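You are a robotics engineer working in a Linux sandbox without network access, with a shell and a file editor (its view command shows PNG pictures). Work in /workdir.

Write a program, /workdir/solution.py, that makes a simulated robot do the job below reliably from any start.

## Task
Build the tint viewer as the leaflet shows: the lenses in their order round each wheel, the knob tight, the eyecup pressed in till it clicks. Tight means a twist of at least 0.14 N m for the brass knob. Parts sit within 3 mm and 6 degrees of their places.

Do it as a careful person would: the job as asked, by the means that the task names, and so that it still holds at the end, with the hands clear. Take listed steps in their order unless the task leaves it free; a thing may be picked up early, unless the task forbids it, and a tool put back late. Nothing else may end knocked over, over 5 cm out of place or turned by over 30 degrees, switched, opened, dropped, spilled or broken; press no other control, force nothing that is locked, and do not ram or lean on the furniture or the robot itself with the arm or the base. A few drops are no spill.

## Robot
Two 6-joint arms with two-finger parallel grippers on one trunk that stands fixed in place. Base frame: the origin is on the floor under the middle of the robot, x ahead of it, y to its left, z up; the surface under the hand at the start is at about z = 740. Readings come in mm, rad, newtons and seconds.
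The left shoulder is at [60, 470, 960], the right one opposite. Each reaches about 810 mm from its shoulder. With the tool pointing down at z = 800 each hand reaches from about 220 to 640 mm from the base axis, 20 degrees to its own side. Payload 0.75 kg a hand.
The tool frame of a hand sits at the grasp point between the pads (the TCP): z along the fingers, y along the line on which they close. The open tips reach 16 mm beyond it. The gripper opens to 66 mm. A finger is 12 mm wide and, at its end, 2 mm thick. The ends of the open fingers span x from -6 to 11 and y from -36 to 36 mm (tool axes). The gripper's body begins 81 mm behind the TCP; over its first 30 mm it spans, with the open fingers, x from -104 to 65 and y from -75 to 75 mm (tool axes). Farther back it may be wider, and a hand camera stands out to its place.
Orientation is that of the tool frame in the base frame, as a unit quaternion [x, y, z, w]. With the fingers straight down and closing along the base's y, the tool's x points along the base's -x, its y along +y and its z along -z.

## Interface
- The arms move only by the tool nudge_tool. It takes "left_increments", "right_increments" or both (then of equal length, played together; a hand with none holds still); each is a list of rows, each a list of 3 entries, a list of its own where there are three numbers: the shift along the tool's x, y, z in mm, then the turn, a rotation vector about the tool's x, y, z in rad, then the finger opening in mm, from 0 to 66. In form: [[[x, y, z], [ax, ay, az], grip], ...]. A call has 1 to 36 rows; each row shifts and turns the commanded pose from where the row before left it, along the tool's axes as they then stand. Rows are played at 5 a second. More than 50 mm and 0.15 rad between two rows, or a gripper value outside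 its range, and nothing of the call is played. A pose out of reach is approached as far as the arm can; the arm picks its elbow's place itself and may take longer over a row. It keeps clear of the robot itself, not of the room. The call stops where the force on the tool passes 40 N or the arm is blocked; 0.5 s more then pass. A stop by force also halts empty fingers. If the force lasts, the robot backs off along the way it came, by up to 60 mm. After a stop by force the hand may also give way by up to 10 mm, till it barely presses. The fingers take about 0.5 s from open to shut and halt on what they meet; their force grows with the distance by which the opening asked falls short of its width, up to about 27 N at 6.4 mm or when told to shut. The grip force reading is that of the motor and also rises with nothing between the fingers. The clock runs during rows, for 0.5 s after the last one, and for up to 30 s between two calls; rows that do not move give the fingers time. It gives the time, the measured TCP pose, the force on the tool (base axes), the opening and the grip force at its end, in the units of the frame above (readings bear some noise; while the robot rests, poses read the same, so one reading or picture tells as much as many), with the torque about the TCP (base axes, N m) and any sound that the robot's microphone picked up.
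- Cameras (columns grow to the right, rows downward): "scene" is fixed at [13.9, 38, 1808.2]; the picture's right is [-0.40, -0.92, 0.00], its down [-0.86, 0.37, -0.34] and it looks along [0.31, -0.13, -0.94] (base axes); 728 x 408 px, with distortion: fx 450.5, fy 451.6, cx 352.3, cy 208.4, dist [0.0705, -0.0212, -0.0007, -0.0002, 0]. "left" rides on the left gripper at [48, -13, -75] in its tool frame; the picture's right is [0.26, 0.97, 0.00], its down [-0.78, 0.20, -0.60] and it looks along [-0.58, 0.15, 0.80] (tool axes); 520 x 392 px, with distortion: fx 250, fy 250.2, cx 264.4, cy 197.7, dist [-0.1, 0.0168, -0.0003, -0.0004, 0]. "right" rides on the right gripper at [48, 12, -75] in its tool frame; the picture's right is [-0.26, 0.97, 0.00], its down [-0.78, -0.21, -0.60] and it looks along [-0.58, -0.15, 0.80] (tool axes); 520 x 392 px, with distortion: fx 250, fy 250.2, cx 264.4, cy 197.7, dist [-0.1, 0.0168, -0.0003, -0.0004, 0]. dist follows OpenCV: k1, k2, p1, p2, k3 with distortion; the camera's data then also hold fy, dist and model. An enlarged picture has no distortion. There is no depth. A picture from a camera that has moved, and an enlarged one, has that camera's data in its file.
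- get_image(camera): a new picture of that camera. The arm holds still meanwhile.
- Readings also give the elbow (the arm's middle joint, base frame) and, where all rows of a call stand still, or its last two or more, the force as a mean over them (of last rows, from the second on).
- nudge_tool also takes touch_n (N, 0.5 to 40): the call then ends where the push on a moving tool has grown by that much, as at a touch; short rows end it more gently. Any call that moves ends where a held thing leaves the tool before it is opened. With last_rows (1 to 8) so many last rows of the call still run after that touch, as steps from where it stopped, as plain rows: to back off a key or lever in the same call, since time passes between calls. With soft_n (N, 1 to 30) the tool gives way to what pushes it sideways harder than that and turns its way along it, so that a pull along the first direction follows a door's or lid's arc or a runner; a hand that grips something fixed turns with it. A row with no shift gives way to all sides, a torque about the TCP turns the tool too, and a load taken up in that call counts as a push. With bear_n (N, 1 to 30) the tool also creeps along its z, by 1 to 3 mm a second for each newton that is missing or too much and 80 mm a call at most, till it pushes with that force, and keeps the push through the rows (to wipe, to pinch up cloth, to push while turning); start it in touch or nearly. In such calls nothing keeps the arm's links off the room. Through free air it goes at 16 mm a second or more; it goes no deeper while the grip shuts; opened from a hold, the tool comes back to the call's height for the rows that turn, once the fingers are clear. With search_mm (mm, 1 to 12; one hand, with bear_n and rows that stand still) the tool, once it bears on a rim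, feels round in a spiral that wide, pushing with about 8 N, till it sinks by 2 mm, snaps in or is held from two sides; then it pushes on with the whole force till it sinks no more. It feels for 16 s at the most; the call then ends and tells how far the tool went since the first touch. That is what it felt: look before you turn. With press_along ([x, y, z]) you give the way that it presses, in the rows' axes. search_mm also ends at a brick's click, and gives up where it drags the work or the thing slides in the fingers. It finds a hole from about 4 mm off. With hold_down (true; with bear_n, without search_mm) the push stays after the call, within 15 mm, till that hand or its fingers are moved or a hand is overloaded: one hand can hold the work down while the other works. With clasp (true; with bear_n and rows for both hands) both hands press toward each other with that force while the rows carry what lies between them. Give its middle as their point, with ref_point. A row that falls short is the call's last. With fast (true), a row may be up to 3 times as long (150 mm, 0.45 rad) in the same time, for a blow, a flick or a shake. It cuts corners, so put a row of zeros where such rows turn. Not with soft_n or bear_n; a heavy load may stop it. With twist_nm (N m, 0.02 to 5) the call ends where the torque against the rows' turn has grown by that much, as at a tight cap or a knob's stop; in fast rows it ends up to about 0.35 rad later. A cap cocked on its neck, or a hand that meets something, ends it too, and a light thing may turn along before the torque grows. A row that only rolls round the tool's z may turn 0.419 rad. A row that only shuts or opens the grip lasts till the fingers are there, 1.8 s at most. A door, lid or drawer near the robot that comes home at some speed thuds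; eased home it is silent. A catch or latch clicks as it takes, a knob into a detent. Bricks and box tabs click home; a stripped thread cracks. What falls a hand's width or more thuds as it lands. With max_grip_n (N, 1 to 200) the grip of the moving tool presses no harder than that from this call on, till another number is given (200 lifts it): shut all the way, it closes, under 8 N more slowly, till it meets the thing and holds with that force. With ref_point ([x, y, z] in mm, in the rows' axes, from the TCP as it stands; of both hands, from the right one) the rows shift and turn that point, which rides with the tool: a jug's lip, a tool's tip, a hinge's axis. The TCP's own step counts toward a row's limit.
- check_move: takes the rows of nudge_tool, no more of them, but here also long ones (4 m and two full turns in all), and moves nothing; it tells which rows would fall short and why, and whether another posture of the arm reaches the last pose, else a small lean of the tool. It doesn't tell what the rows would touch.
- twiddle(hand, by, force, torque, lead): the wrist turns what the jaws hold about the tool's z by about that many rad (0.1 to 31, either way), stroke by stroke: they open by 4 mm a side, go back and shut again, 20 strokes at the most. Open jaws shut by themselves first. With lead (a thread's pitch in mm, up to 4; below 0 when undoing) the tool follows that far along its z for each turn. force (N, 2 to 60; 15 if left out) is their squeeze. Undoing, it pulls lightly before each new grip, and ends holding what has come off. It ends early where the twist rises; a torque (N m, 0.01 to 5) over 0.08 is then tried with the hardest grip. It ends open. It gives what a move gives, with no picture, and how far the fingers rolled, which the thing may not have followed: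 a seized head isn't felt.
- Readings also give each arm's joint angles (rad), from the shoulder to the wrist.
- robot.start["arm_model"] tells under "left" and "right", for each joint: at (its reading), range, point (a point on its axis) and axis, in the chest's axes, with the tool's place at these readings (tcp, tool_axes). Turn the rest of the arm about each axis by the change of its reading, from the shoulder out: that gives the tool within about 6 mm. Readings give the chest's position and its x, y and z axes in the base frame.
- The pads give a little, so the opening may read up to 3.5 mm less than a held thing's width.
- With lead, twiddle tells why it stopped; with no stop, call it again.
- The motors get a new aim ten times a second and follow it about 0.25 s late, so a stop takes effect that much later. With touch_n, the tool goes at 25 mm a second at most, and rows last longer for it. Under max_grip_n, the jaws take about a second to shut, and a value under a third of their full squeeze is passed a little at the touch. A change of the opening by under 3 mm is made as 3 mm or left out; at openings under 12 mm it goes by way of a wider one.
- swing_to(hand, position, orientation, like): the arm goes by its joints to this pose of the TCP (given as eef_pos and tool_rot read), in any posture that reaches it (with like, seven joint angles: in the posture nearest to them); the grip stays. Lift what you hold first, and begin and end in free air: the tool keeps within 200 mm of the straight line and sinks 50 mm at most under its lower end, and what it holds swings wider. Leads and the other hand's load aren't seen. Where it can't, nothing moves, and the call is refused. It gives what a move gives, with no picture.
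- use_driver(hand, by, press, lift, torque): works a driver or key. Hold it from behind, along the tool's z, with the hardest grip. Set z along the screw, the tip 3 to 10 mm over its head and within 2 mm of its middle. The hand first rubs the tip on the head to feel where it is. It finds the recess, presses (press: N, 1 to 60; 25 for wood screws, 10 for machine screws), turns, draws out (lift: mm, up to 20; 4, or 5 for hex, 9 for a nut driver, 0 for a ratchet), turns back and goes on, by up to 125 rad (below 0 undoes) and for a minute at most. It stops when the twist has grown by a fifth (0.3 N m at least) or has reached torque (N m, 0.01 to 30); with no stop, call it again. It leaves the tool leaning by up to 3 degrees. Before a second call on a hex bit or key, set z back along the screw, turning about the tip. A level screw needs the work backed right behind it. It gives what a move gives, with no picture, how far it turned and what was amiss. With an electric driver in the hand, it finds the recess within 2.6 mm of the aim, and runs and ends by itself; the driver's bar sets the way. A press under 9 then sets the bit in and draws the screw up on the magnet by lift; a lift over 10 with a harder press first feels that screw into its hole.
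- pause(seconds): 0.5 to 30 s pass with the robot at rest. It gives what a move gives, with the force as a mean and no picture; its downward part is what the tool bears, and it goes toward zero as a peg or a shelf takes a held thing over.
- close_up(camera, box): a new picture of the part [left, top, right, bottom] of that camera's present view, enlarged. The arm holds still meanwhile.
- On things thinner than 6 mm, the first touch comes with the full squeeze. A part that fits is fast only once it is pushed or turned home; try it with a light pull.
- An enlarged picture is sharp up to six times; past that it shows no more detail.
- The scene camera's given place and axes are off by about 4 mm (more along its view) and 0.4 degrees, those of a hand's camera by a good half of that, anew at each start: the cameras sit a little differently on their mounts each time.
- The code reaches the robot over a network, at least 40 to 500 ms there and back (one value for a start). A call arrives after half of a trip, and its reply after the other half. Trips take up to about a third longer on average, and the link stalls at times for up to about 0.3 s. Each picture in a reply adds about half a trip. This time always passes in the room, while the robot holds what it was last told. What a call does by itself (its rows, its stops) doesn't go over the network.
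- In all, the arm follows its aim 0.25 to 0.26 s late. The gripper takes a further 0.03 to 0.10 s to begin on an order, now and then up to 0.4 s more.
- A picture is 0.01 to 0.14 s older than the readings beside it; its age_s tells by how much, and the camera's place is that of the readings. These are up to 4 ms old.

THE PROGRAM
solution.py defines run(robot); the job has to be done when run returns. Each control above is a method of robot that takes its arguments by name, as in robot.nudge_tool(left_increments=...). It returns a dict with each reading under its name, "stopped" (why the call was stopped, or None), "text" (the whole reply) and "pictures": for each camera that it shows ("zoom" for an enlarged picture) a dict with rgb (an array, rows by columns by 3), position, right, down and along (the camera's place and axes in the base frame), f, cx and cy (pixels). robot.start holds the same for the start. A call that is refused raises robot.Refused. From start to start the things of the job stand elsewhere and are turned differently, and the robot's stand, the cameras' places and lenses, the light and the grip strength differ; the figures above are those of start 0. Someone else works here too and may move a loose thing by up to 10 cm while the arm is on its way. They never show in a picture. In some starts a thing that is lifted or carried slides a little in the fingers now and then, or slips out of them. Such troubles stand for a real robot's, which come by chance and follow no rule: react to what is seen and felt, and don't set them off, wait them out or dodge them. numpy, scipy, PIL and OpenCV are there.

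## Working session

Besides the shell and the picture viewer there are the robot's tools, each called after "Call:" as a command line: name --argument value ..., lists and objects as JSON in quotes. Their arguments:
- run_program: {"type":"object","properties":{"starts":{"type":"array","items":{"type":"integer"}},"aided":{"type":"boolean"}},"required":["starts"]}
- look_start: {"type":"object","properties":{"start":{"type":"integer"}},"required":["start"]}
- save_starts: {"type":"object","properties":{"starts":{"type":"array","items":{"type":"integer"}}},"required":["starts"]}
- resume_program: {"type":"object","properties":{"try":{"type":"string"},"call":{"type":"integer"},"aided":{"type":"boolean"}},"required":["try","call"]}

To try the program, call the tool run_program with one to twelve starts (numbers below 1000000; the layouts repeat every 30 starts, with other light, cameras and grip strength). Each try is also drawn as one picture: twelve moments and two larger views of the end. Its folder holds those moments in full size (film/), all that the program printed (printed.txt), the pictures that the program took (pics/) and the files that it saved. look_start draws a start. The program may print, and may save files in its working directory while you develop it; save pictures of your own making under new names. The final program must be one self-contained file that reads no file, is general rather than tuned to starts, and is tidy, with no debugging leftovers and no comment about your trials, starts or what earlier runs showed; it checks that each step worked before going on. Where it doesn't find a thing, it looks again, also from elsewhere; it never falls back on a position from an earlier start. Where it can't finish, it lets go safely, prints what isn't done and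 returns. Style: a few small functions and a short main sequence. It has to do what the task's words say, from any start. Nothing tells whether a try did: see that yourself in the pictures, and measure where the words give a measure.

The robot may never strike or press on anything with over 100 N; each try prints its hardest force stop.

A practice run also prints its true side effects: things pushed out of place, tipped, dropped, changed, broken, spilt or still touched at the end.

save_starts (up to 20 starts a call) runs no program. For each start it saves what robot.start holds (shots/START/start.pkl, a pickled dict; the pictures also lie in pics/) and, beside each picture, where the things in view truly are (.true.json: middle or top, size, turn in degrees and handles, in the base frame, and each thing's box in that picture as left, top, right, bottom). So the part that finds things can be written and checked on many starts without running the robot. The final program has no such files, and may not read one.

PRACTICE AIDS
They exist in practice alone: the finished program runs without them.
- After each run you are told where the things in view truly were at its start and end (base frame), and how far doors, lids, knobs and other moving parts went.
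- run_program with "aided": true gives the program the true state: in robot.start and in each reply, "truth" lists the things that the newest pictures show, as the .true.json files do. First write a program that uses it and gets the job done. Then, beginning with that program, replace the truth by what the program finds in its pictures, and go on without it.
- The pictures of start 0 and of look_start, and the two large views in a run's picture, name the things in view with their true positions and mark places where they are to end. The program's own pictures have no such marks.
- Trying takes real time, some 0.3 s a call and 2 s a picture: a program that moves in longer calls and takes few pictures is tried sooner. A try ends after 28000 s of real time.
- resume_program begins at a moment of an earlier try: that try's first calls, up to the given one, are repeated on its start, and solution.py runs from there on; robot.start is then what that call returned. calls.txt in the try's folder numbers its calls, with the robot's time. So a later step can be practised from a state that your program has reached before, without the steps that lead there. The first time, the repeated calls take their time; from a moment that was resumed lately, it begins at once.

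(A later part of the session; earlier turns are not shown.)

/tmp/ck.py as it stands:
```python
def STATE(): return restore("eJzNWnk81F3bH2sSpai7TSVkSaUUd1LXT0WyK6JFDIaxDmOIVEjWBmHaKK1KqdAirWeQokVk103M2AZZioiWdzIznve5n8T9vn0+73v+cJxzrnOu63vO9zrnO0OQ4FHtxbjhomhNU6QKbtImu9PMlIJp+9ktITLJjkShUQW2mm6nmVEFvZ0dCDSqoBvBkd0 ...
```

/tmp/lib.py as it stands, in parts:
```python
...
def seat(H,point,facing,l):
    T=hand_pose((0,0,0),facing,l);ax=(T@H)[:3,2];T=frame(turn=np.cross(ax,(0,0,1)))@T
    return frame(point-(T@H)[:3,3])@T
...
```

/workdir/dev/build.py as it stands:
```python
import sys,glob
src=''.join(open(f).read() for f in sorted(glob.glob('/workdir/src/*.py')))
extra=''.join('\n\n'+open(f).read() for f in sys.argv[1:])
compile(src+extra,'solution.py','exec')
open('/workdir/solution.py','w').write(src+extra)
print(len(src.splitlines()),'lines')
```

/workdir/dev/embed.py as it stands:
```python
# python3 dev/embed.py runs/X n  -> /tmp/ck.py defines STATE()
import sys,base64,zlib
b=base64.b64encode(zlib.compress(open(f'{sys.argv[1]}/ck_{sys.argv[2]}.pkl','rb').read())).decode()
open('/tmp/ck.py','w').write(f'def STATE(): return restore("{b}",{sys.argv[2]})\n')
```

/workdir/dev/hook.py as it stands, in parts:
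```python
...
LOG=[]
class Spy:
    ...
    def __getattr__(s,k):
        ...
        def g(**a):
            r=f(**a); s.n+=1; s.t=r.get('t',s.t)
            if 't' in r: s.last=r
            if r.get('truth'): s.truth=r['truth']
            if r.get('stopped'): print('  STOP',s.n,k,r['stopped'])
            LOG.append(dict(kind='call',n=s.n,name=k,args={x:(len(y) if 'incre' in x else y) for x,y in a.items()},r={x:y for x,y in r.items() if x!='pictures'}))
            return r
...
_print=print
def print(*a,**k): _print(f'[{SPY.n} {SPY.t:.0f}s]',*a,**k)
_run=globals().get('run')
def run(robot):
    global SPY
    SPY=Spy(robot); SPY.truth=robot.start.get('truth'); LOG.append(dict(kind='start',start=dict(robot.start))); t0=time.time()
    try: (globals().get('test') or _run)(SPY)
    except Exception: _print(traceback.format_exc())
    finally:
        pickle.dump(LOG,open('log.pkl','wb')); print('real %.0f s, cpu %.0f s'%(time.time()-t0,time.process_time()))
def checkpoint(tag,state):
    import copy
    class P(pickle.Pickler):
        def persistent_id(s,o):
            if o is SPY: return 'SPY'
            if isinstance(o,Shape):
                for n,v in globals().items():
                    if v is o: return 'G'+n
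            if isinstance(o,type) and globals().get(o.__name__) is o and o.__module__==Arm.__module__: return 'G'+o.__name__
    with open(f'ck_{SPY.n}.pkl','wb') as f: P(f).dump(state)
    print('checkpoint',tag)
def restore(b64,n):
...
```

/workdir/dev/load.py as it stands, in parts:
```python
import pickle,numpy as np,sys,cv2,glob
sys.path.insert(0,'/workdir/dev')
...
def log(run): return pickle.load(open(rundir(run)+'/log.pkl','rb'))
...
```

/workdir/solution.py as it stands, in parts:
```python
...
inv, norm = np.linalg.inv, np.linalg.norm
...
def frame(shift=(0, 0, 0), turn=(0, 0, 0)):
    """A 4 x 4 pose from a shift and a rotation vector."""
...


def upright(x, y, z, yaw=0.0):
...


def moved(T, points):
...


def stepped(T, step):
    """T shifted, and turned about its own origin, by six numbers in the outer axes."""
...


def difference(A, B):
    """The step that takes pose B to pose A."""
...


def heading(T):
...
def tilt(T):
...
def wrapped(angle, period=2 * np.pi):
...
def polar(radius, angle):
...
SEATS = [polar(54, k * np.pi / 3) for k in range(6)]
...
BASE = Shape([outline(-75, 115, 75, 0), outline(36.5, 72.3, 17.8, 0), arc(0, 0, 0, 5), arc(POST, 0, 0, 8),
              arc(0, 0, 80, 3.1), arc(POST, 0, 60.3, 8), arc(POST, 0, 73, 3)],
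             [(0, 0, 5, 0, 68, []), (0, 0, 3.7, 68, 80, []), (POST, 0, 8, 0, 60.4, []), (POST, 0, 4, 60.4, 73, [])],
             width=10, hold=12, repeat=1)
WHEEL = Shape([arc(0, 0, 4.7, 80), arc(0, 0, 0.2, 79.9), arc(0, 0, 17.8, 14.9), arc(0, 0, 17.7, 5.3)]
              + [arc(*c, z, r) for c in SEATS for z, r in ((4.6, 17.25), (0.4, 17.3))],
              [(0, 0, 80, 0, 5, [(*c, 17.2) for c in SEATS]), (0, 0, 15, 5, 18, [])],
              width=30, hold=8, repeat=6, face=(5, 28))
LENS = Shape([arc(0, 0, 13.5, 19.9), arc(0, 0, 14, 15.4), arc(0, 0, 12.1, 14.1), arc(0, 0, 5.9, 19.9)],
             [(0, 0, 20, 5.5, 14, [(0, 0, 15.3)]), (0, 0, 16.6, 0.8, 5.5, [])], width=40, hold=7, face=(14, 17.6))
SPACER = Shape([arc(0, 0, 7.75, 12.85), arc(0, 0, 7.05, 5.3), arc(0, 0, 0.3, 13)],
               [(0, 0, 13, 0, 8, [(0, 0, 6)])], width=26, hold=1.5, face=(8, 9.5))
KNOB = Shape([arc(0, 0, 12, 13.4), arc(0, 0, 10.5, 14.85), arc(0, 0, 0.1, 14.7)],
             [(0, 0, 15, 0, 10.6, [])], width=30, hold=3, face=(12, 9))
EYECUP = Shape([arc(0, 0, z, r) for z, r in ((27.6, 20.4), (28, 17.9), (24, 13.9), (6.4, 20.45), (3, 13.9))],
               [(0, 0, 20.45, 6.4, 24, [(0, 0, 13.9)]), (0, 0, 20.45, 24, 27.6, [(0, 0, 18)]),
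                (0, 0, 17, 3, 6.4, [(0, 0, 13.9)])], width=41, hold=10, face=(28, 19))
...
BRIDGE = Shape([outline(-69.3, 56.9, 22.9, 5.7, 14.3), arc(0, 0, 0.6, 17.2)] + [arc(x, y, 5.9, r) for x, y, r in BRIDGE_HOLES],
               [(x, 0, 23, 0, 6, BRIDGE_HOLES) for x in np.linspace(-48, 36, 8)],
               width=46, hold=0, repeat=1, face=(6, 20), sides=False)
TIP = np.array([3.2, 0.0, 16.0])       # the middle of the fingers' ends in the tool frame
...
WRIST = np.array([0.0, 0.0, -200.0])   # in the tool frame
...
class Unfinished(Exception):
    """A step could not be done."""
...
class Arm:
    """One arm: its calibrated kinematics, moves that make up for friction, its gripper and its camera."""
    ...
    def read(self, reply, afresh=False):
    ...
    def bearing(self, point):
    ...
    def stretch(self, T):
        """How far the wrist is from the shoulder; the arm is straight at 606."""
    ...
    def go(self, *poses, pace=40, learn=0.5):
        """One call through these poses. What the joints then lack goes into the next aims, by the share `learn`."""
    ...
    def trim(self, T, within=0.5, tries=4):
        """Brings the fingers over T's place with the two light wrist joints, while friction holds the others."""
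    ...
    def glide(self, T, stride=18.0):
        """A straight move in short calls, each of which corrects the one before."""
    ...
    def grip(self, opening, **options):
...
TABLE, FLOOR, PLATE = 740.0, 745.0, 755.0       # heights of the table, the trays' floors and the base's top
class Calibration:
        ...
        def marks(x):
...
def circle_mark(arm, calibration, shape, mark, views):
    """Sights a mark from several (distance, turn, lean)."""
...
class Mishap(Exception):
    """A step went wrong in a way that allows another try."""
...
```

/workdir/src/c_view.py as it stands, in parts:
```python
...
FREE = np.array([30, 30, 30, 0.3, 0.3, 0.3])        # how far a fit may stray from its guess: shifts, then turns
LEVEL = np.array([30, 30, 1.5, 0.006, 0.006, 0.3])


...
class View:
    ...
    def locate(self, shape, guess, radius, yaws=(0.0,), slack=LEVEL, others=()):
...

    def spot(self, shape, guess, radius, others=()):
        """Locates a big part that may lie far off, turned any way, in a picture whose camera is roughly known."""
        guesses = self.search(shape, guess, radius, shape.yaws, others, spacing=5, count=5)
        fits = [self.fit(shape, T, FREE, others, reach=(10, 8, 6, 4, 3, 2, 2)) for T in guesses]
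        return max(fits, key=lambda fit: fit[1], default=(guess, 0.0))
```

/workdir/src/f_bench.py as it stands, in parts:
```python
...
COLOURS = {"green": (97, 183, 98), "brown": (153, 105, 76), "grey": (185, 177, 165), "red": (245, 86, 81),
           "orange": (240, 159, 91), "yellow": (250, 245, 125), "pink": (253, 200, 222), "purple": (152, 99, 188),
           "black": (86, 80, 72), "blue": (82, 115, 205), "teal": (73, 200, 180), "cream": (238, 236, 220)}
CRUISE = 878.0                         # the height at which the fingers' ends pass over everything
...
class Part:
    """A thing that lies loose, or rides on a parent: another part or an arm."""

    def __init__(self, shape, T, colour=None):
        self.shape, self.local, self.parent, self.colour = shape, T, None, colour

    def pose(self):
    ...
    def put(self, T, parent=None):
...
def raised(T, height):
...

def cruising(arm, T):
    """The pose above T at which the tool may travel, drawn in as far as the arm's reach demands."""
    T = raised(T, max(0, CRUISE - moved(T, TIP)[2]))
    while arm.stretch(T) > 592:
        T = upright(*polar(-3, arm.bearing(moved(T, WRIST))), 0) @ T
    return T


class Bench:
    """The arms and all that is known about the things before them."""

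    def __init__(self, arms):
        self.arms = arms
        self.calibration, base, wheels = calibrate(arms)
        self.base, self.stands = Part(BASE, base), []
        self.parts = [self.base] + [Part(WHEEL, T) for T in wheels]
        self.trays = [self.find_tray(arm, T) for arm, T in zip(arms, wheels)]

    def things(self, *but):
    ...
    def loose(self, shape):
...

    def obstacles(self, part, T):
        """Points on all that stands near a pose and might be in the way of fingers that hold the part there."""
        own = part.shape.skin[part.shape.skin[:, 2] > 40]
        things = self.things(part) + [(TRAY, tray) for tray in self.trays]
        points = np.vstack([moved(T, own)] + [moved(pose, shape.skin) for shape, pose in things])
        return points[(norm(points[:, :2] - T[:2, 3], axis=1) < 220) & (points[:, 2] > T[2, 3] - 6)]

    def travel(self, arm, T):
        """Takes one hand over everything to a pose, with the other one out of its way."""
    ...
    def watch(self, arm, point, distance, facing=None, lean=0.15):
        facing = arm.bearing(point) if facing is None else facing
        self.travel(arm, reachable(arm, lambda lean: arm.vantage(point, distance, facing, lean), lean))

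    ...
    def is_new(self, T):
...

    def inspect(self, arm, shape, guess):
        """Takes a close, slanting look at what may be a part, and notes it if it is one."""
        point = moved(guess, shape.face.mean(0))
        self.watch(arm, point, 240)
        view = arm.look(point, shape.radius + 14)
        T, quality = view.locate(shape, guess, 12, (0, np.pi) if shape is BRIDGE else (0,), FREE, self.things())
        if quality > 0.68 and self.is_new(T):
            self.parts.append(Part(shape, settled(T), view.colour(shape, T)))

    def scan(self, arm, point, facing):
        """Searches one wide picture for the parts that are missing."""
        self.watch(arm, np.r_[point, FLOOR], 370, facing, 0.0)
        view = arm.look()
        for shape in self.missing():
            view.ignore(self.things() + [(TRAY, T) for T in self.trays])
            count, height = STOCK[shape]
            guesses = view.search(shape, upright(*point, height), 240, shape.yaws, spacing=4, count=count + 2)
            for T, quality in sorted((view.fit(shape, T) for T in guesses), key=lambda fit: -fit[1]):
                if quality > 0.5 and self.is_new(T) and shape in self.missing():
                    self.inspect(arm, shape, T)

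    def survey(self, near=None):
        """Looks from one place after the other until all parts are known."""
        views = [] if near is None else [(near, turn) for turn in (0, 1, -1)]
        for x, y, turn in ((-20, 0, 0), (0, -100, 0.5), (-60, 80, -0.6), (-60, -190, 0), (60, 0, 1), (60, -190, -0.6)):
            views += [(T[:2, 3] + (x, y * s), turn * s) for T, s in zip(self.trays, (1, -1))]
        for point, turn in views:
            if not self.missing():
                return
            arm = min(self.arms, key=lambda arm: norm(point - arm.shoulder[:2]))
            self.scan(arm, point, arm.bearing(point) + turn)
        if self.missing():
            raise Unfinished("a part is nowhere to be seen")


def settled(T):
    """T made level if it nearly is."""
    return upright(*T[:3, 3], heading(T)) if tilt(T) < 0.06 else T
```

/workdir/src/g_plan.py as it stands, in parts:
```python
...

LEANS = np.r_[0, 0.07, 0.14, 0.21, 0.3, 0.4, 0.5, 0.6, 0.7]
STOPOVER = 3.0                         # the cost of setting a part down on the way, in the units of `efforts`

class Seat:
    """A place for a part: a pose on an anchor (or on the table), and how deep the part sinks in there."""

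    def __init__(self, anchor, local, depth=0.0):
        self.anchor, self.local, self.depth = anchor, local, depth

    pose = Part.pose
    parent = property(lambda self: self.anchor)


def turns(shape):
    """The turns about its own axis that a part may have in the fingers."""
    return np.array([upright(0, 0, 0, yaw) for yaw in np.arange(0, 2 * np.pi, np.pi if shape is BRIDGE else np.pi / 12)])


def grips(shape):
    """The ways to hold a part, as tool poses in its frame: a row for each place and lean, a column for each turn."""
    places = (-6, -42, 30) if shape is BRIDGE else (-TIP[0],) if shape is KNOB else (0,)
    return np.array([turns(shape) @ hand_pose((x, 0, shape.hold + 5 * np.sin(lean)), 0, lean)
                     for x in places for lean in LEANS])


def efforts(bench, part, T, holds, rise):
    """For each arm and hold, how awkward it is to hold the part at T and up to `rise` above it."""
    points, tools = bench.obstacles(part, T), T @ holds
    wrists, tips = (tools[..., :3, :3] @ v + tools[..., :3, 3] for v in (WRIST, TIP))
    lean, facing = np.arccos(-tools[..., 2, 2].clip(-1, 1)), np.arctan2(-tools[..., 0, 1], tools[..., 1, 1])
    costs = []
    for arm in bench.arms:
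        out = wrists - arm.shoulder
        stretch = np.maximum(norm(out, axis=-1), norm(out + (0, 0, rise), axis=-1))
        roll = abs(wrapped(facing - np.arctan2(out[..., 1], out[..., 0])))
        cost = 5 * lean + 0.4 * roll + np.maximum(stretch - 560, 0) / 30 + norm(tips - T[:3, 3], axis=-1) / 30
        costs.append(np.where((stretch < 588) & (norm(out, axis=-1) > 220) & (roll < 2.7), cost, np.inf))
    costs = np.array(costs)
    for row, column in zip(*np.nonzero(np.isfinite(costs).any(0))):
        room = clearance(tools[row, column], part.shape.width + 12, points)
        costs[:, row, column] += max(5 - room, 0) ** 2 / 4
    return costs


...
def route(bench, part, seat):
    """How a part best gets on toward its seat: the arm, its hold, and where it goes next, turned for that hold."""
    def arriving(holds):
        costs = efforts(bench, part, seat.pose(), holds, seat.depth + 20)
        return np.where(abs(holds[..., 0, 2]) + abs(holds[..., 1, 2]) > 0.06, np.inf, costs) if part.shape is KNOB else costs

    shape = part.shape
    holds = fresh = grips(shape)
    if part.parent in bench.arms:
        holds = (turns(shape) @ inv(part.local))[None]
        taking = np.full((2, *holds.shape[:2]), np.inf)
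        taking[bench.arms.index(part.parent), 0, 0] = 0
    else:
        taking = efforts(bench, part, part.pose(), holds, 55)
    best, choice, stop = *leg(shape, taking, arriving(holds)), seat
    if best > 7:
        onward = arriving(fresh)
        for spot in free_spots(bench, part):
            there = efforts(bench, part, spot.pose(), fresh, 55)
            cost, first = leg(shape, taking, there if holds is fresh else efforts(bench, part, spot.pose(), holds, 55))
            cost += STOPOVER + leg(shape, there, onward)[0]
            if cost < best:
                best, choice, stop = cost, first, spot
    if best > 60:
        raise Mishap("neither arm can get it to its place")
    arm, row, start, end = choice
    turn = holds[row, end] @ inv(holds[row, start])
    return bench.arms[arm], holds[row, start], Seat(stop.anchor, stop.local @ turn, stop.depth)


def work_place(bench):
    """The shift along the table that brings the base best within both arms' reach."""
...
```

```bash
cd /workdir && python3 - <<'E'
p='/workdir/src/c_view.py';s=open(p).read()
s=s.replace('''    def spot(self''','''    def measure(self, shape, guess, radius, yaws=(0.0,), others=()):
        """Locates a part in all six ways, but keeps the guess's tilt unless the picture clearly shows another."""
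        T, quality = self.locate(shape, guess, radius, yaws, FREE, others)
        slant = np.cross(T[:3, 2], guess[:3, 2])
        if norm(slant) * shape.radius < 1:
            T, quality = self.fit(shape, stepped(T, np.r_[0, 0, 0, slant]), STEADY, others, reach=(3, 2, 2))
        return T, quality

    def spot(self''')
s=s.replace("LEVEL = np.array([30, 30, 1.5, 0.006, 0.006, 0.3])","LEVEL = np.array([30, 30, 1.5, 0.006, 0.006, 0.3])\nSTEADY = np.array([30, 30, 30, 1e-4, 1e-4, 0.3])")
open(p,'w').write(s)

p='/workdir/src/g_plan.py';s=open(p).read()
s=s.replace("LEANS = np.r_[0, 0.07, 0.14, 0.21, 0.3, 0.4, 0.5, 0.6, 0.7]","LEANS = (0, 0.07, 0.14, 0.21, 0.3, 0.4, 0.5, 0.6, 0.7, 0.8)")
s=s.replace("(-6, -42, 30)","(0, -36, 36)").replace("cost = 5 * lean + 0.4","cost = 3 * lean + 10 * lean ** 2 + 0.4")
a=s.index('class Seat:');b=s.index('def turns(')
s=s[:a]+'''class Seat(Part):
    """A place for a part, on a parent or on the bench, and how deep the part slides down to it."""

    def __init__(self, parent, local, depth=0.0):
        self.parent, self.local, self.depth = parent, local, depth


'''+s[b:]
s=s.replace("stop.anchor","stop.parent")
open(p,'w').write(s)

p='/workdir/src/f_bench.py';s=open(p).read()
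s=s.replace('''    def __init__(self, shape, T, colour=None):
        self.shape, self.local, self.parent, self.colour = shape, T, None, colour
''','''    def __init__(self, shape, T, colour=None, viewer=None):
        self.shape, self.local, self.parent = shape, T, None
        self.colour, self.viewer, self.name = colour, viewer, None
''')
s=s.replace('''        self.base, self.stands = Part(BASE, base), []
''','''        self.base = self.top = Part(BASE, base)       # `top` is the big part that was fitted last
        self.stands, self.lost = [], None
''')
s=s.replace('''    def obstacles(self''','''    def held(self, arm):
        return next((p for p in self.parts if p.parent is arm), None)

    def nearest(self, point):
        return min(self.arms, key=lambda arm: norm(point[:2] - arm.shoulder[:2]))

    def forget(self, part):
        self.parts.remove(part)
        self.lost = part.pose()[:2, 3]

    def obstacles(self''')
s=s.replace('''        facing = arm.bearing(point) if facing is None else facing
''','''        facing, arm.opening = arm.bearing(point) if facing is None else facing, 66.0
''')
a=s.index('    def inspect(');b=s.index('    def scan(')
s=s[:a]+'''    def sight(self, arm, part, radius=12):
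        """The pose of a part that shows within so many mm of where it should be, else None."""
        T, shape = part.pose(), part.shape
        view = arm.look(moved(T, shape.face.mean(0)), min(shape.radius + radius, 110))
        T, quality = view.measure(shape, T, radius, others=self.things(part))
        return T if quality > 0.5 else None

    def follow(self, T):
        """Moves the whole assembly to where its top part was seen."""
        was = self.top.pose()
        turn = wrapped(heading(T) - heading(was), 2 * np.pi / self.top.shape.repeat)
        self.base.local = frame(T[:3, 3] - was[:3, 3]) @ self.base.local
        self.top.put(upright(*T[:3, 3], heading(was) + turn), self.top.parent)

    def find_work(self, arm):
        """Finds the assembly with an empty hand, also if someone has moved it."""
        point = self.top.pose()[:3, 3]
        for shift, distance in [((0, 0), 270)] + [(shift, 400) for shift in AROUND]:
            self.watch(arm, point + (*shift, 0), distance, lean=0.0)
            if distance == 400:
                T, quality = arm.look().spot(self.top.shape, self.top.pose(), 130)
                if quality < 0.4:
                    continue
                self.follow(T)
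                self.watch(arm, T[:3, 3], 270, lean=0.0)
            T = self.sight(arm, self.top)
            if T is not None:
                return self.follow(T)
        raise Unfinished("the base is nowhere to be seen")

    def inspect(self, arm, shape, guess):
        """Takes a close, slanting look at what may be a part, and notes it if it is one."""
        point = moved(guess, shape.face.mean(0))
        self.watch(arm, point, 240)
        view = arm.look(point, shape.radius + 14)
        T, quality = view.measure(shape, guess, 12, (0, np.pi) if shape is BRIDGE else (0,), self.things())
        if quality > 0.66 and self.is_new(T):
            self.parts.append(Part(shape, T, view.colour(shape, T), arm))

'''+s[b:]
s=s.replace('''    def survey(self, near=None):
        """Looks from one place after the other until all parts are known."""
        views = [] if near is None else [(near, turn) for turn in (0, 1, -1)]
''','''    def survey(self):
        """Looks from one place after the other until all parts are known, first where one was lost."""
        views = [] if self.lost is None else [(self.lost, turn) for turn in (0, 1, -1)]
''')
s=s.replace("            arm = min(self.arms, key=lambda arm: norm(point - arm.shoulder[:2]))\n","            arm = self.nearest(point)\n")
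a=s.index('\n\ndef settled(')
s=s[:a]+'''
    def name_lenses(self):
        """Gives each lens the name of its colour, allowing for the two cameras' casts."""
        lenses, names = [p for p in self.parts if p.shape is LENS], np.array(list(COLOURS))
        miss = np.array([p.colour for p in lenses])[:, None] - np.log(np.array(list(COLOURS.values())) + 8)
        named = np.array([names == p.name for p in lenses])
        for _ in range(3):
            rows, columns = linear_sum_assignment((miss ** 2).sum(2) - 99 * named)
            for same in ([p.viewer is arm for p in lenses] for arm in self.arms):
                miss[same] -= np.median(miss[rows, columns][same], 0) if sum(same) > 2 else 0
        for lens, name in zip(lenses, names[columns]):
            lens.name = name

    def find(self, shape, name=None):
        """A loose part of this kind: the one in a hand, else the one nearest to the base."""
        self.survey()
        self.name_lenses()
        parts = [p for p in self.loose(shape) if p.name == name]
        return min(parts, key=lambda p: (p.parent is None, norm(difference(p.pose(), self.base.pose())[:3])))
'''
open(p,'w').write(s)
E
cat > src/h_handle.py <<'E'


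# ---------------------------------------------------------------- handling

STUD = 80.0                            # the height of the axle's end over the base


def grasp(bench, arm, part, hold):
    """Shuts the fingers on a part, after a look from above and one more from the place itself."""
    def look():
        T = bench.sight(arm, part)
        if T is None:
            if part is not bench.top:
                bench.forget(part)
            raise Mishap("it is not where it was")
        off = norm(difference(T, part.pose())[:3])
        bench.follow(T) if part is bench.top else part.put(T)
        return off

    arm.opening = min(part.shape.width + 14, 66.0)
    bench.travel(arm, raised(part.pose() @ hold, 55 if part.shape is not BASE else 80))
    look()
    T = part.pose() @ hold
    arm.glide(raised(T, 10))
    arm.glide(T, 6)
    arm.trim(T, 0.8)
    if look() > 4 or norm(difference(part.pose() @ hold, arm.pose())[:3]) > 4:
        raise Mishap("the fingers did not get round it")
    arm.grip(0)
    if abs(arm.gap + 1 - part.shape.width) > 3:
        raise Mishap("the fingers did not get hold of it")
    part.put(part.pose(), arm)


def withdraw(bench, arm):
    """Straight up: with care as long as the fingers, or what they hold, are among other things."""
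    start, base = arm.pose(), bench.base.pose()[:3, 3]
    part = bench.held(arm)
    threaded = part is not None and part.shape in (SPACER, WHEEL, BRIDGE) and norm((start[:3, 3] - base)[:2]) < 110
    rise = max(base[2] + STUD + 6 - part.pose()[2, 3], 14) if threaded else 14
    if moved(start, TIP)[2] < CRUISE - 15:
        arm.glide(within_reach(arm, raised(start, rise)))
        arm.go(within_reach(arm, raised(start, max(rise, 50))))


def check_hold(arm, part):
    """Measures how the part sits in the fingers, where it may have slid or swung."""
    view, fits = arm.look(moved(part.pose(), part.shape.face.mean(0)), part.shape.radius + 14), []
    for swing in (0, 0.2, -0.2, 0.45, -0.45):
        guess = arm.pose() @ frame(TIP, (0, swing, 0)) @ frame(-TIP) @ part.local
        fits.append(view.measure(part.shape, guess, 9))
        if fits[-1][1] > 0.65:
            break
    T, quality = max(fits, key=lambda fit: fit[1])
    if quality < 0.45:
        raise Mishap("it does not show in the fingers")
    part.put(T, arm)


def lower(arm, T, depth):
    """Brings the tool down to T from `depth` above it, and wriggles it wherever the part catches."""
    height = depth + 3
    arm.glide(raised(T, height))
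    arm.trim(raised(T, height))
    while height > -1.5:
        height = max(height - (6 if height > depth - 18 else 15), -1.5)
        arm.go(raised(T, height), pace=10, learn=0.3)
        for radius in (1.5, 2.5, 3.5, None):
            if arm.pose()[2, 3] - T[2, 3] < max(height, 0) + 2.7:
                break
            if radius is None:
                raise Mishap("it does not go down")
            circle = [stepped(T, np.r_[polar(radius, a), height - radius, 0, 0, 0.006 * radius * np.sin(2 * a)])
                      for a in np.arange(0, 7, 0.9)]
            arm.go(*circle, raised(T, height), pace=10, learn=0)


def release(bench, arm, part, parent):
    arm.grip(min(part.shape.width + 9, 66))
    part.put(part.pose(), parent)
    withdraw(bench, arm)


def check_seated(bench, arm, part, seat):
    part.put(seat.pose())
    T = bench.sight(arm, part)
    if T is None:
        bench.forget(part)
        raise Mishap("it does not show in its place")
    miss = difference(T, seat.pose())
    part.put(T)
    if seat.parent is not None:
        if norm(miss[:2]) > 4 or abs(miss[2]) > 3 or tilt(T) > 0.09:
            raise Mishap("it is not seated")
        turn = heading(T) - heading(seat.pose()) if part.shape.repeat < 24 else 0
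        part.put(seat.pose() @ upright(0, 0, 0, turn), seat.parent)


def approach(bench, arm, part, seat):
    """Brings a held part over its seat and measures both; gives the tool's pose that would seat it."""
    other = bench.arms[1 - bench.arms.index(arm)]
    if seat.parent and part.shape is WHEEL:
        bench.find_work(other)
    bench.travel(arm, raised(seat.pose() @ inv(part.local), seat.depth + 16))
    check_hold(arm, part)
    if seat.parent and part.shape is not WHEEL:
        T = bench.sight(arm, bench.top)
        if T is None:
            bench.find_work(other)
            raise Mishap("the base has moved")
        bench.follow(T)
    if efforts(bench, part, seat.pose(), inv(part.local)[None, None], 0)[bench.arms.index(arm)] > 30:
        raise Mishap("it sits awry in the fingers")
    return seat.pose() @ inv(part.local)


def deliver(bench, part, seat):
    """Takes a part to its seat, by way of stopovers if no single grip does for both ends."""
    for _ in range(4):
        arm, hold, stop = route(bench, part, seat)
        if part.parent is None:
            grasp(bench, arm, part, hold)
            if part.shape is SPACER and not any(norm(difference(part.pose(), s.pose())[:2]) < 14 for s in bench.stands):
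                bench.stands.append(Part(SPACER, raised(part.pose(), -3)))
            withdraw(bench, arm)
        T = approach(bench, arm, part, stop)
        if stop.parent and part.shape is KNOB:
            screw(arm, T)
        else:
            lower(arm, T, stop.depth)
        if stop.parent and part.shape is EYECUP:
            press(arm, T)
        release(bench, arm, part, None)
        check_seated(bench, arm, part, stop)
        if stop.parent:
            return part
    raise Mishap("it does not get any nearer")


def slide(bench, goal):
    """Moves the assembly's top part to the goal without lifting it."""
    part, parent, holds = bench.top, bench.top.parent, grips(bench.top.shape)
    costs = efforts(bench, part, part.pose(), holds, 80) + efforts(bench, part, goal, holds, 80)
    index, row, column = np.unravel_index(costs.argmin(), costs.shape)
    arm, step = bench.arms[index], inv(part.pose()) @ goal
    grasp(bench, arm, part, holds[row, column])
    bias = arm.bias.copy()
    try:
        arm.glide(part.pose() @ step @ inv(part.local))
    finally:
        arm.bias = bias
        arm.go(arm.pose(), pace=10, learn=0)
        release(bench, arm, part, parent)


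def recover(bench):
    """After a mishap: notes what has left the fingers, and takes the hands up."""
    for arm in bench.arms:
        part = bench.held(arm)
        if part is not None and abs(arm.gap + 1 - part.shape.width) > 4:
            bench.forget(part)
        if bench.held(arm) is None and arm.opening == 0:
            arm.grip(min(arm.gap + 10, 66))
        arm.bias[:] = 0
        withdraw(bench, arm)
E
cat > src/i_main.py <<'E'


# ---------------------------------------------------------------- the job

# The leaflet's order, anticlockwise from above, beginning at the post.
LOWER = ("green", "brown", "grey", "red", "orange", "yellow")
UPPER = ("pink", "purple", "black", "blue", "teal", "cream")


def persist(bench, what, step, *arguments):
    """Does a step, and tries it again after a mishap."""
    trouble = None
    for _ in range(7):
        try:
            if trouble is not None:
                recover(bench)
            return step(bench, *arguments)
        except Mishap as mishap:
            trouble = mishap
            print(f"{what}: {mishap}")
    raise Unfinished(f"{what}: {trouble}")


def draw_base_near(bench):
    for attempt in range(3):
        bench.find_work(bench.nearest(bench.base.pose()[:, 3]))
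        shift = work_place(bench)
        if norm(shift) < 20 or attempt == 2:
            break
        slide(bench, upright(*shift, 0) @ bench.base.pose())
    mark = len(bench.calibration.marks)
    bench.calibration.marks.append(upright(*bench.base.pose()[:2, 3], PLATE, heading(bench.base.pose())))
    for arm in bench.arms:
        bench.travel(arm, cruising(arm, arm.pose()))
        mark = circle_mark(arm, bench.calibration, BASE, mark, [(250, 0.6, 0), (250, -0.6, 0.2)])
    bench.base.put(bench.calibration.marks[mark])


def fit(bench, shape, seat, name=None):
    part = deliver(bench, bench.find(shape, name), seat)
    if shape in (WHEEL, BRIDGE):
        bench.top = part
    return part


def align_wheel(bench):
    """Turns the top wheel until its first lens is in line with the post."""
    wheel = bench.top
    for _ in range(4):
        bench.find_work(bench.nearest(wheel.pose()[:, 3]))
        if abs(heading(wheel.local)) < 0.04:
            return
        slide(bench, wheel.pose() @ upright(0, 0, 0, -heading(wheel.local)))
    raise Mishap("it does not stay in line")


def on_axle(bench, height, x=0.0):
    return Seat(bench.base, upright(x, 0, height), STUD - height)


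def build_deck(bench, height, colours):
    """A spacer, a wheel, and the wheel's lenses."""
    persist(bench, "spacer", fit, SPACER, on_axle(bench, height))
    wheel = persist(bench, "wheel", fit, WHEEL, on_axle(bench, height + 8))
    for colour, place in zip(colours, SEATS):
        persist(bench, colour + " lens", fit, LENS, Seat(wheel, upright(*place, 0), 6), colour)
    persist(bench, "wheel", align_wheel)


def build(bench):
    persist(bench, "parts", Bench.survey)
    persist(bench, "base", draw_base_near)
    build_deck(bench, 1, LOWER)
    build_deck(bench, 27, UPPER)
    persist(bench, "spacer", fit, SPACER, on_axle(bench, 53))
    bridge = persist(bench, "bridge", fit, BRIDGE, on_axle(bench, 61, 54))
    persist(bench, "knob", fit, KNOB, Seat(bridge, upright(-54, 0, 6), 13))
    persist(bench, "eyecup", fit, EYECUP, Seat(bridge, upright(0, 0, 0), 7))


def run(robot):
    arms = [Arm(robot, side) for side in ("left", "right")]
    build(Bench(arms))
E
python3 - <<'E'
p='/workdir/src/f_bench.py';s=open(p).read()
a=s.index('def cruising(');b=s.index('class Bench:')
s=s[:a]+'''def within_reach(arm, T):
    """T, drawn in toward the arm as far as its reach demands."""
    while arm.stretch(T) > 596:
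        T = upright(*polar(-2, arm.bearing(moved(T, WRIST))), 0) @ T
    return T


def cruising(arm, T):
    """The pose above T at which the tool may travel."""
    return within_reach(arm, raised(T, max(0, CRUISE - moved(T, TIP)[2])))


'''+s[b:]
open(p,'w').write(s)
p='/workdir/dev/hook.py';s=open(p).read()
s=s.replace("def print(*a,**k): _print(f'[{SPY.n} {SPY.t:.0f}s]',*a,**k)","""DBG=open('dbg.txt','w')
def dbg(*a): _print(f'[{SPY.n} {SPY.t:.0f}s]',*a,file=DBG,flush=True)
def print(*a,**k): dbg('!!',*a);_print(f'[{SPY.n}]',*a,**k)
def nm(sh): return [n for n,v in globals().items() if v is sh][0]
def deg(a): return round(float(np.degrees(a)),1)
def wrap(name,after=None,before=None,owner=None):
    f=getattr(owner,name) if owner else globals().get(name)
    if f is None: return
    def g(*a,**k):
        c=before(*a,**k) if before else None
        r=f(*a,**k)
        if after: after(r,c,*a,**k)
        return r
    setattr(owner,name,g) if owner else globals().__setitem__(name,g)
def facing(T): return round(deg(np.arctan2(-T[0,1],T[1,1])))
def d6(A,B):
    d=difference(A,B);return f'{d[:3].round(1)} {np.degrees(d[3:]).round(1)}'
def lastq(): return round(float([e for e in LOG if e['kind']=='view'][-1]['fits'][-1]['q']),2) if [e for e in LOG if e['kind']=='view'][-1]['fits'] else None
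wrap('route',lambda r,c,b,p,s:dbg('route',r[0].side,'lean',round(float(np.arccos(-r[1][2,2].clip(-1,1))),2),'facing',facing(p.pose()@r[1]),facing(r[2].pose()@r[1]),'from',p.pose()[:3,3].round(),'to',r[2].pose()[:3,3].round(),'' if r[2].parent else 'STOPOVER'))
wrap('sight',lambda r,c,b,a,p,*k:dbg('  sight',nm(p.shape),'NONE' if r is None else d6(r,p.pose()),lastq()),owner=Bench)
wrap('check_hold',lambda r,c,a,p,*k:dbg('  hold',d6(p.pose(),c),lastq(),'gap',a.gap),lambda a,p,*k:p.pose())
wrap('trim',lambda r,c,a,T,*k,**kw:dbg('  trim',SPY.n-c,d6(a.pose(),T)),lambda *a,**k:SPY.n,owner=Arm)
wrap('grip',lambda r,c,a,o:dbg('  grip',o,'gap',a.gap,d6(a.pose(),c)),lambda a,o:a.pose(),owner=Arm)
LOW=[None]
def _lb(a,T,*k): LOW[0]=(T,[])
def _la(r,c,a,T,*k): dbg('  lower',' '.join(LOW[0][1]),'|',d6(a.pose(),T));LOW[0]=None
wrap('lower',_la,_lb)
def _ga(r,c,a,*P,**k):
    if LOW[0]: d=difference(a.pose(),LOW[0][0]);LOW[0][1].append(('W' if len(P)>3 else '')+f'{P[-1][2,3]-LOW[0][0][2,3]:.0f}>{d[2]:.1f}({norm(d[:2]):.1f})')
wrap('go',_ga,owner=Arm)
def _rb(b):
    if LOW[0]: dbg('  lower failed',' '.join(LOW[0][1]));LOW[0]=None
wrap('recover',None,_rb)
wrap('inspect',lambda r,c,b,a,sh,g:dbg('inspect',nm(sh),g[:3,3].round(),lastq(),'+' if len(b.parts)>c else ''),lambda b,*a:len(b.parts),owner=Bench)
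wrap('work_place',lambda r,c,b:dbg('work_place',r,b.base.pose()[:3,3],deg(heading(b.base.pose()))))
wrap('adjust',lambda r,c,cal:dbg('adjust',r[-1].round(1),'max',r.max().round(1)),owner=Calibration)
STEP=[0];SKIP=[0];RESULTS=[]
_persist=globals().get('persist')
def persist(bench,what,*a):
    STEP[0]+=1
    if STEP[0]<=SKIP[0]: return RESULTS[STEP[0]-1]
    checkpoint(f'step {STEP[0]} {what}',(bench,RESULTS));RESULTS.append(_persist(bench,what,*a));return RESULTS[-1]
def resume(robot):
    bench,res=STATE();RESULTS[:]=res;SKIP[0]=len(res);build(bench)""")
s=s.replace("    print('checkpoint',tag)","    dbg('== checkpoint',tag)").replace("if r.get('stopped'): print('  STOP',s.n,k,r['stopped'])","if r.get('stopped'): dbg('  STOP',k,r['stopped'])\n            if r.get('sound'): dbg('  SOUND',r['sound'])")
s=s.replace("(globals().get('test') or _run)(SPY)","(globals().get('test') or (resume if 'STATE' in globals() else _run))(SPY)")
s=s.replace("    except Exception: _print(traceback.format_exc())","    except Exception: print(traceback.format_exc()[-900:])")
open(p,'w').write(s)
E
sed -i 's/^def lower(arm, T, depth):/def screw(arm, T):\n    raise Unfinished("todo")\n\n\ndef lower(arm, T, depth):/' src/h_handle.py
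python3 dev/build.py dev/hook.py && python3 -m pyflakes solution.py 2>/dev/null | head; grep -n "sound" runs/018_start1/calls.txt | head -2; python3 - <<'E'
exec(open('/workdir/dev/load.py').read())
L=log('018_start1');r=[e for e in L if e['kind']=='call'][0]['r'];print(r.keys());print(r['text'][:900])
E
```

```text
1207 lines
dict_keys(['stopped', 'text', 't', 'left_eef_pos', 'left_tool_rot', 'left_ft_force', 'left_torque', 'left_finger_gap', 'left_finger_force', 'left_joint angles', 'left_elbow', 'right_eef_pos', 'right_tool_rot', 'right_ft_force', 'right_torque', 'right_finger_gap', 'right_finger_force', 'right_joint angles', 'right_elbow', "left joints allow a turn about the tool's z of", 'chest position', 'chest axes'])
t: 2.0
left_eef_pos: [293.4, 398.0, 974.5]
left_tool_rot: [-0.001, 1.0, -0.002, -0.001]
left_ft_force: [2.1, 0.1, 0.7]
left_torque: [-0.01, 0.06, 0.05]
left_finger_gap: 65.9
left_finger_force: 0.2
left_joint angles: [0.295, -0.333, 0.0, 2.204, 0.005, 1.272, 0.295]
left_elbow: [19.9, 481.7, 1263.0]
right_eef_pos: [335.3, -104.4, 982.4]
right_tool_rot: [-0.002, 1.0, -0.006, -0.006]
right_ft_force: [-1.1, -0.6, -0.9]
right_torque: [0.01, -0.07, 0.04]
right_finger_gap: 65.9
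right_finger_force: 0.2
right_joint angles: [0.923, 0.368, 0.0, 1.325, 0.003, 1.468, 0.918]
right_elbow: [159.1, -339.9, 1219.0]
left joints allow a turn about the tool's z of: [3.316, -2.618]
chest position: [-0.1, -0.1, 960.2]
chest axes: [[1.0, 0.0, 0.0], [0.0, 1.0, 0.0], [0.0, 0.0, 1.0]]
```

```bash
cd /workdir && python3 - <<'E'
p='/workdir/dev/hook.py';s=open(p).read()
s=s.replace("            if r.get('sound'): dbg('  SOUND',r['sound'])","""            if k!='close_up':
                for l in r.get('text','').splitlines():
                    if l.strip() and not l.startswith(('t:','left','right','chest')): dbg('  TEXT',l[:300],[x for x in r if not x.startswith(('left','right','chest')) and x not in('t','text','stopped','pictures')])""")
open(p,'w').write(s)
E
python3 dev/build.py dev/hook.py
```

```text
1207 lines
```

Call:
run_program --starts '[3]'

```text
start 3: the program ran to its end; ended at 1098 s after 751 calls; force stops 0; side effects: tint arm is still touched; picture: runs/019_start3/film.png
truly, at the start (base frame, mm): tint viewer base middle [520.0, -65.0, 787.0], turned -84.0 degrees; white spacer middle [339.0, 84.0, 755.0], turned -90.0 degrees; white spacer middle [409.0, 84.0, 755.0], turned -90.0 degrees; white spacer middle [339.0, -244.0, 755.0], turned -90.0 degrees; lens wheel middle [533.0, 230.0, 754.0], turned -90.0 degrees; red tint lens middle [407.0, -374.0, 752.0], turned -90.0 degrees; orange tint lens middle [337.0, 282.0, 752.0], turned -90.0 degrees; yellow tint lens middle [337.0, -306.0, 752.0], turned -90.0 degrees; green tint lens middle [407.0, 146.0, 752.0], turned -90.0 degrees; brown tint lens middle [337.0, 214.0, 752.0], turned -90.0 degrees; grey tint lens middle [399.0, -452.0, 752.0], turned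 118.0 degrees; lens wheel middle [533.0, -390.0, 754.0], turned -90.0 degrees; blue tint lens middle [407.0, 282.0, 752.0], turned -90.0 degrees; teal tint lens middle [337.0, -442.0, 752.0], turned -90.0 degrees; cream tint lens middle [407.0, 214.0, 752.0], turned -90.0 degrees; pink tint lens middle [407.0, -306.0, 752.0], turned -90.0 degrees
truly, at the end (base frame, mm): tint viewer base middle [376.0, -54.0, 787.0], turned -87.0 degrees; white spacer middle [356.0, -55.0, 760.0], turned -83.0 degrees; white spacer middle [356.0, -55.0, 786.0], turned -116.0 degrees; white spacer middle [356.0, -55.0, 812.0], turned -86.0 degrees; lens wheel middle [356.0, -55.0, 773.0], turned -85.0 degrees; orange tint lens middle [333.0, -104.0, 771.0], turned 19.0 degrees; yellow tint lens middle [387.0, -99.0, 771.0], turned 2.0 degrees; green tint lens middle [410.0, -50.0, 771.0], turned -25.0 degrees; brown tint lens middle [379.0, -6.0, 771.0], turned -12.0 degrees; grey tint lens middle [325.0, -11.0, 771.0], turned -147.0 degrees; lens wheel middle [356.0, -55.0, 799.0], turned -87.0 degrees; blue tint lens middle [302.0, -58.0, 797.0], turned -155.0 degrees; teal tint lens middle [331.0, -103.0, 797.0], turned -180.0 degrees; cream tint lens middle [385.0, -101.0, 797.0], turned -166.0 degrees; pink tint lens middle [409.0, -53.0, 797.0], turned -111.0 degrees; purple tint lens middle [381.0, -7.0, 797.0], turned -25.0 degrees
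[428] wheel: the right arm stopped: stopped in row 3 (right hand): the held thing left the tool; the commanded pose is now the measured one
[489] pink lens: the base has moved
[496] pink lens: the base has moved
[706] bridge: the fingers did not get round it
[731] bridge: it does not go down
[735] bridge: it does not show in the fingers
[739] bridge: it does not show in the fingers
[743] bridge: it does not show in the fingers
[747] bridge: it does not show in the fingers
[751] bridge: it does not show in the fingers
[751] Traceback (most recent call last):
  File "solution.py", line 1289, in run
    try: (globals().get('test') or (resume if 'STATE' in globals() else _run))(SPY)
         ~~~~~~~~~~~~~~~~~~~~~~~~~~~~~~~~~~~~~~~~~~~~~~~~~~~~~~~~~~~~~~~~~~~~~^^^^^
  File "solution.py", line 1207, in run
    build(Bench(arms))
    ~~~~~^^^^^^^^^^^^^
  File "solution.py", line 1200, in build
    bridge = persist(bench, "bridge", fit, BRIDGE, on_axle(bench, 61, 54))
  File "solution.py", line 1282, in persist
    checkpoint(f'step {STEP[0]} {what}',(bench,RESULTS));RESULTS.append(_persist(bench,what,*a));return RESULTS[-1]
                                                                        ~~~~~~~~^^^^^^^^^^^^^^^
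  File "solution.py", line 1145, in persist
    raise Unfinished(f"{what}: {trouble}")
<run_path>.Unfinished: bridge: it does not show in the fingers

[751] real 1425 s, cpu 70 s
```

```bash
cd /workdir
grep -v "^\[[0-9]* [0-9]*s\] \(adjust\|inspect\)" runs/019_start3/dbg.txt | sed 's/  */ /g; s/\[ /[/g' | sed -n '1,62p'
```

```text
[39 66s] == checkpoint step 1 parts
[92 136s] == checkpoint step 2 base
[95 142s] sight BASE [0.5 0.8 -0.1] [0. -0. -0.1] 0.87
[95 142s] work_place [-145. 10.] [503.62 -67.54 754.88] 6.0
[97 144s] sight BASE [-0.6 -0.9 0.6] [-0. -0. 0.] 0.96
[104 153s] trim 0 [0.2 0.6 -0.8] [0.1 0.3 -0.1]
[105 153s] sight BASE [0.1 0.6 0.6] [0. 0. 0.] 0.75
[106 155s] grip 0 gap 9.7 [-0.1 0.6 -0.3] [0. 0.1 0.1]
[117 169s] grip 19 gap 19.4 [-0. -0.4 0.1] [-0.1 0. 0.2]
[121 173s] sight BASE NONE 0.38
[125 178s] sight BASE [0.6 1.3 -0.8] [0. 0. -0.] 0.88
[125 178s] work_place [-5. 0.] [360.42 -53.68 755.08] 3.2
[137 202s] == checkpoint step 3 spacer
[137 202s] route left lean 0.14 facing -60 -57 from [341. 84. 752.] to [359. -55. 756.] 
[140 209s] sight SPACER [-0.7 0.5 -0.2] [-0. -0. -0.] 0.75
[146 217s] trim 1 [0.8 -0. -0.1] [0. -0.1 0. ]
[147 217s] sight SPACER [-0.1 0. -0.4] [-0. -0. -0.] 0.75
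[148 218s] grip 0 gap 24.6 [0. 0. 0.1] [-0. 0. 0.]
[152 224s] hold [-0.2 0.2 0.2] [0. 0. -2.1] 0.82 gap 24.6
[153 224s] sight BASE [-0.4 -0.3 0.1] [0. -0. 0.1] 0.94
[158 230s] trim 4 [0.3 -0.1 1.7] [-0.2 0.2 0.1]
[167 246s] lower 82>82.4(1.5) 76>76.2(1.2) 70>75.8(1.2) W70>67.8(0.7) 64>60.8(1.1) 58>57.0(0.4) 43>44.0(0.0) 28>25.1(0.7) 13>14.5(0.2) -2>1.2(0.7) | [0.7 0.3 1.2] [0.1 0. 0.2]
[168 248s] grip 35 gap 34.6 [-0.1 -0. -0. ] [0. 0. -0.]
[171 251s] sight SPACER [0.1 0.3 1.4] [-0. -0. -0.] 0.76
[171 251s] == checkpoint step 4 wheel
[171 251s] route left lean 0.21 facing -15 -72 from [536. 230. 745.] to [358. -55. 764.] 
[173 256s] sight WHEEL [-0.5 0.3 1.1] [-0. -0. 0.] 0.75
[178 262s] trim 0 [0.1 -0.6 0. ] [-0.3 0.1 -0.1]
[179 262s] sight WHEEL [-0.1 -0. -0.1] [0. 0. -0.] 0.66
[180 264s] grip 0 gap 28.9 [-0.1 1. -0.7] [0.2 0.1 0.3]
[185 272s] sight BASE [0.8 0.9 -0.5] [-0. -0. -0.1] 0.89
[188 280s] hold [-0.2 0.1 0. ] [0. 0. 0.2] 0.24 gap 28.9
[193 286s] trim 4 [0.9 0.1 1.7] [0.1 -0.4 0.3]
[201 296s] lower 74>75.5(1.7) 68>68.4(0.9) 62>58.6(1.0) 56>56.7(0.9) 50>49.8(0.7) 35>36.3(0.9) 20>20.8(1.0) 5>6.4(1.0) -2>2.1(1.5) | [-0.3 -1.4 2.1] [0. -0.1 -0. ]
[202 297s] grip 39 gap 38.9 [0. 0.1 -0.1] [-0. 0. -0.]
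[205 300s] sight WHEEL [-0.9 -0.8 1.9] [-0. -0. -0.3] 0.6
[205 300s] == checkpoint step 5 green lens
[205 300s] route left lean 0.4 facing -45 -42 from [409. 146. 746.] to [388. -100. 764.] 
[207 306s] sight LENS [-1. 0.6 -0.2] [-0. 0. 0.2] 0.88
[212 312s] trim 0 [0.4 -0.1 -0.1] [-0.2 -0.1 0.2]
[213 312s] sight LENS [-0.2 0.1 -0.4] [-0. 0. 0.2] 0.81
[214 314s] grip 0 gap 38.3 [0.3 -0. -0.3] [-0.1 0. 0.1]
[218 320s] hold [0.1 0.1 -0.5] [0. 0. 1.1] 0.86 gap 38.3
[219 320s] sight WHEEL [-1.1 -1.1 2.4] [0. -0. -0.] 0.54
[221 323s] trim 1 [-0.2 0.2 -0.9] [0.2 0.1 -0.1]
[223 326s] lower 9>8.6(0.9) 3>4.0(0.9) -2>1.4(1.0) | [0.6 -0.8 1.4] [-0.2 -0.1 0. ]
[224 328s] grip 49 gap 49.4 [-0.1 0.4 -0. ] [0.2 0. 0. ]
[227 331s] sight LENS [-0.1 0.7 -0.3] [-0. -0. 0.] 0.94
[227 331s] == checkpoint step 6 brown lens
[227 331s] route left lean 0.3 facing -45 -27 from [339. 214. 746.] to [412. -53. 766.] 
[229 337s] sight LENS [-0.7 1. -0.4] [0. 0. 0.3] 0.94
[237 347s] trim 3 [0.2 0.5 -0.7] [0.3 -0.2 0.4]
[238 347s] sight LENS [-0. 0.3 -0.6] [0. 0. 0.3] 0.86
[239 349s] grip 0 gap 38.3 [-0.2 0.2 0. ] [0. 0. 0.]
[243 355s] hold [0.1 0.7 -0.1] [0. -0.1 4.1] 0.86 gap 38.3
[244 355s] sight WHEEL [-0.4 0.7 -0.1] [-0. 0. -0.1] 0.52
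[246 358s] trim 1 [0.2 0.2 0.9] [0.3 -0.4 0.1]
[249 367s] lower 9>11.2(0.7) 3>6.8(2.2) W3>1.7(1.1) -2>1.7(1.8) | [1.5 -1. 1.7] [-0.3 -0.1 0.1]
[250 369s] grip 49 gap 49.4 [-0.5 1. -1.4] [0.2 0.1 -0.2]
[253 371s] sight LENS [-1.4 -1.1 -0.5] [-0. 0. 0.] 0.91
[253 371s] == checkpoint step 7 grey lens
[253 371s] route right lean 0.0 facing 60 93 from [398. -452. 745.] to [382. -7. 766.] 
```

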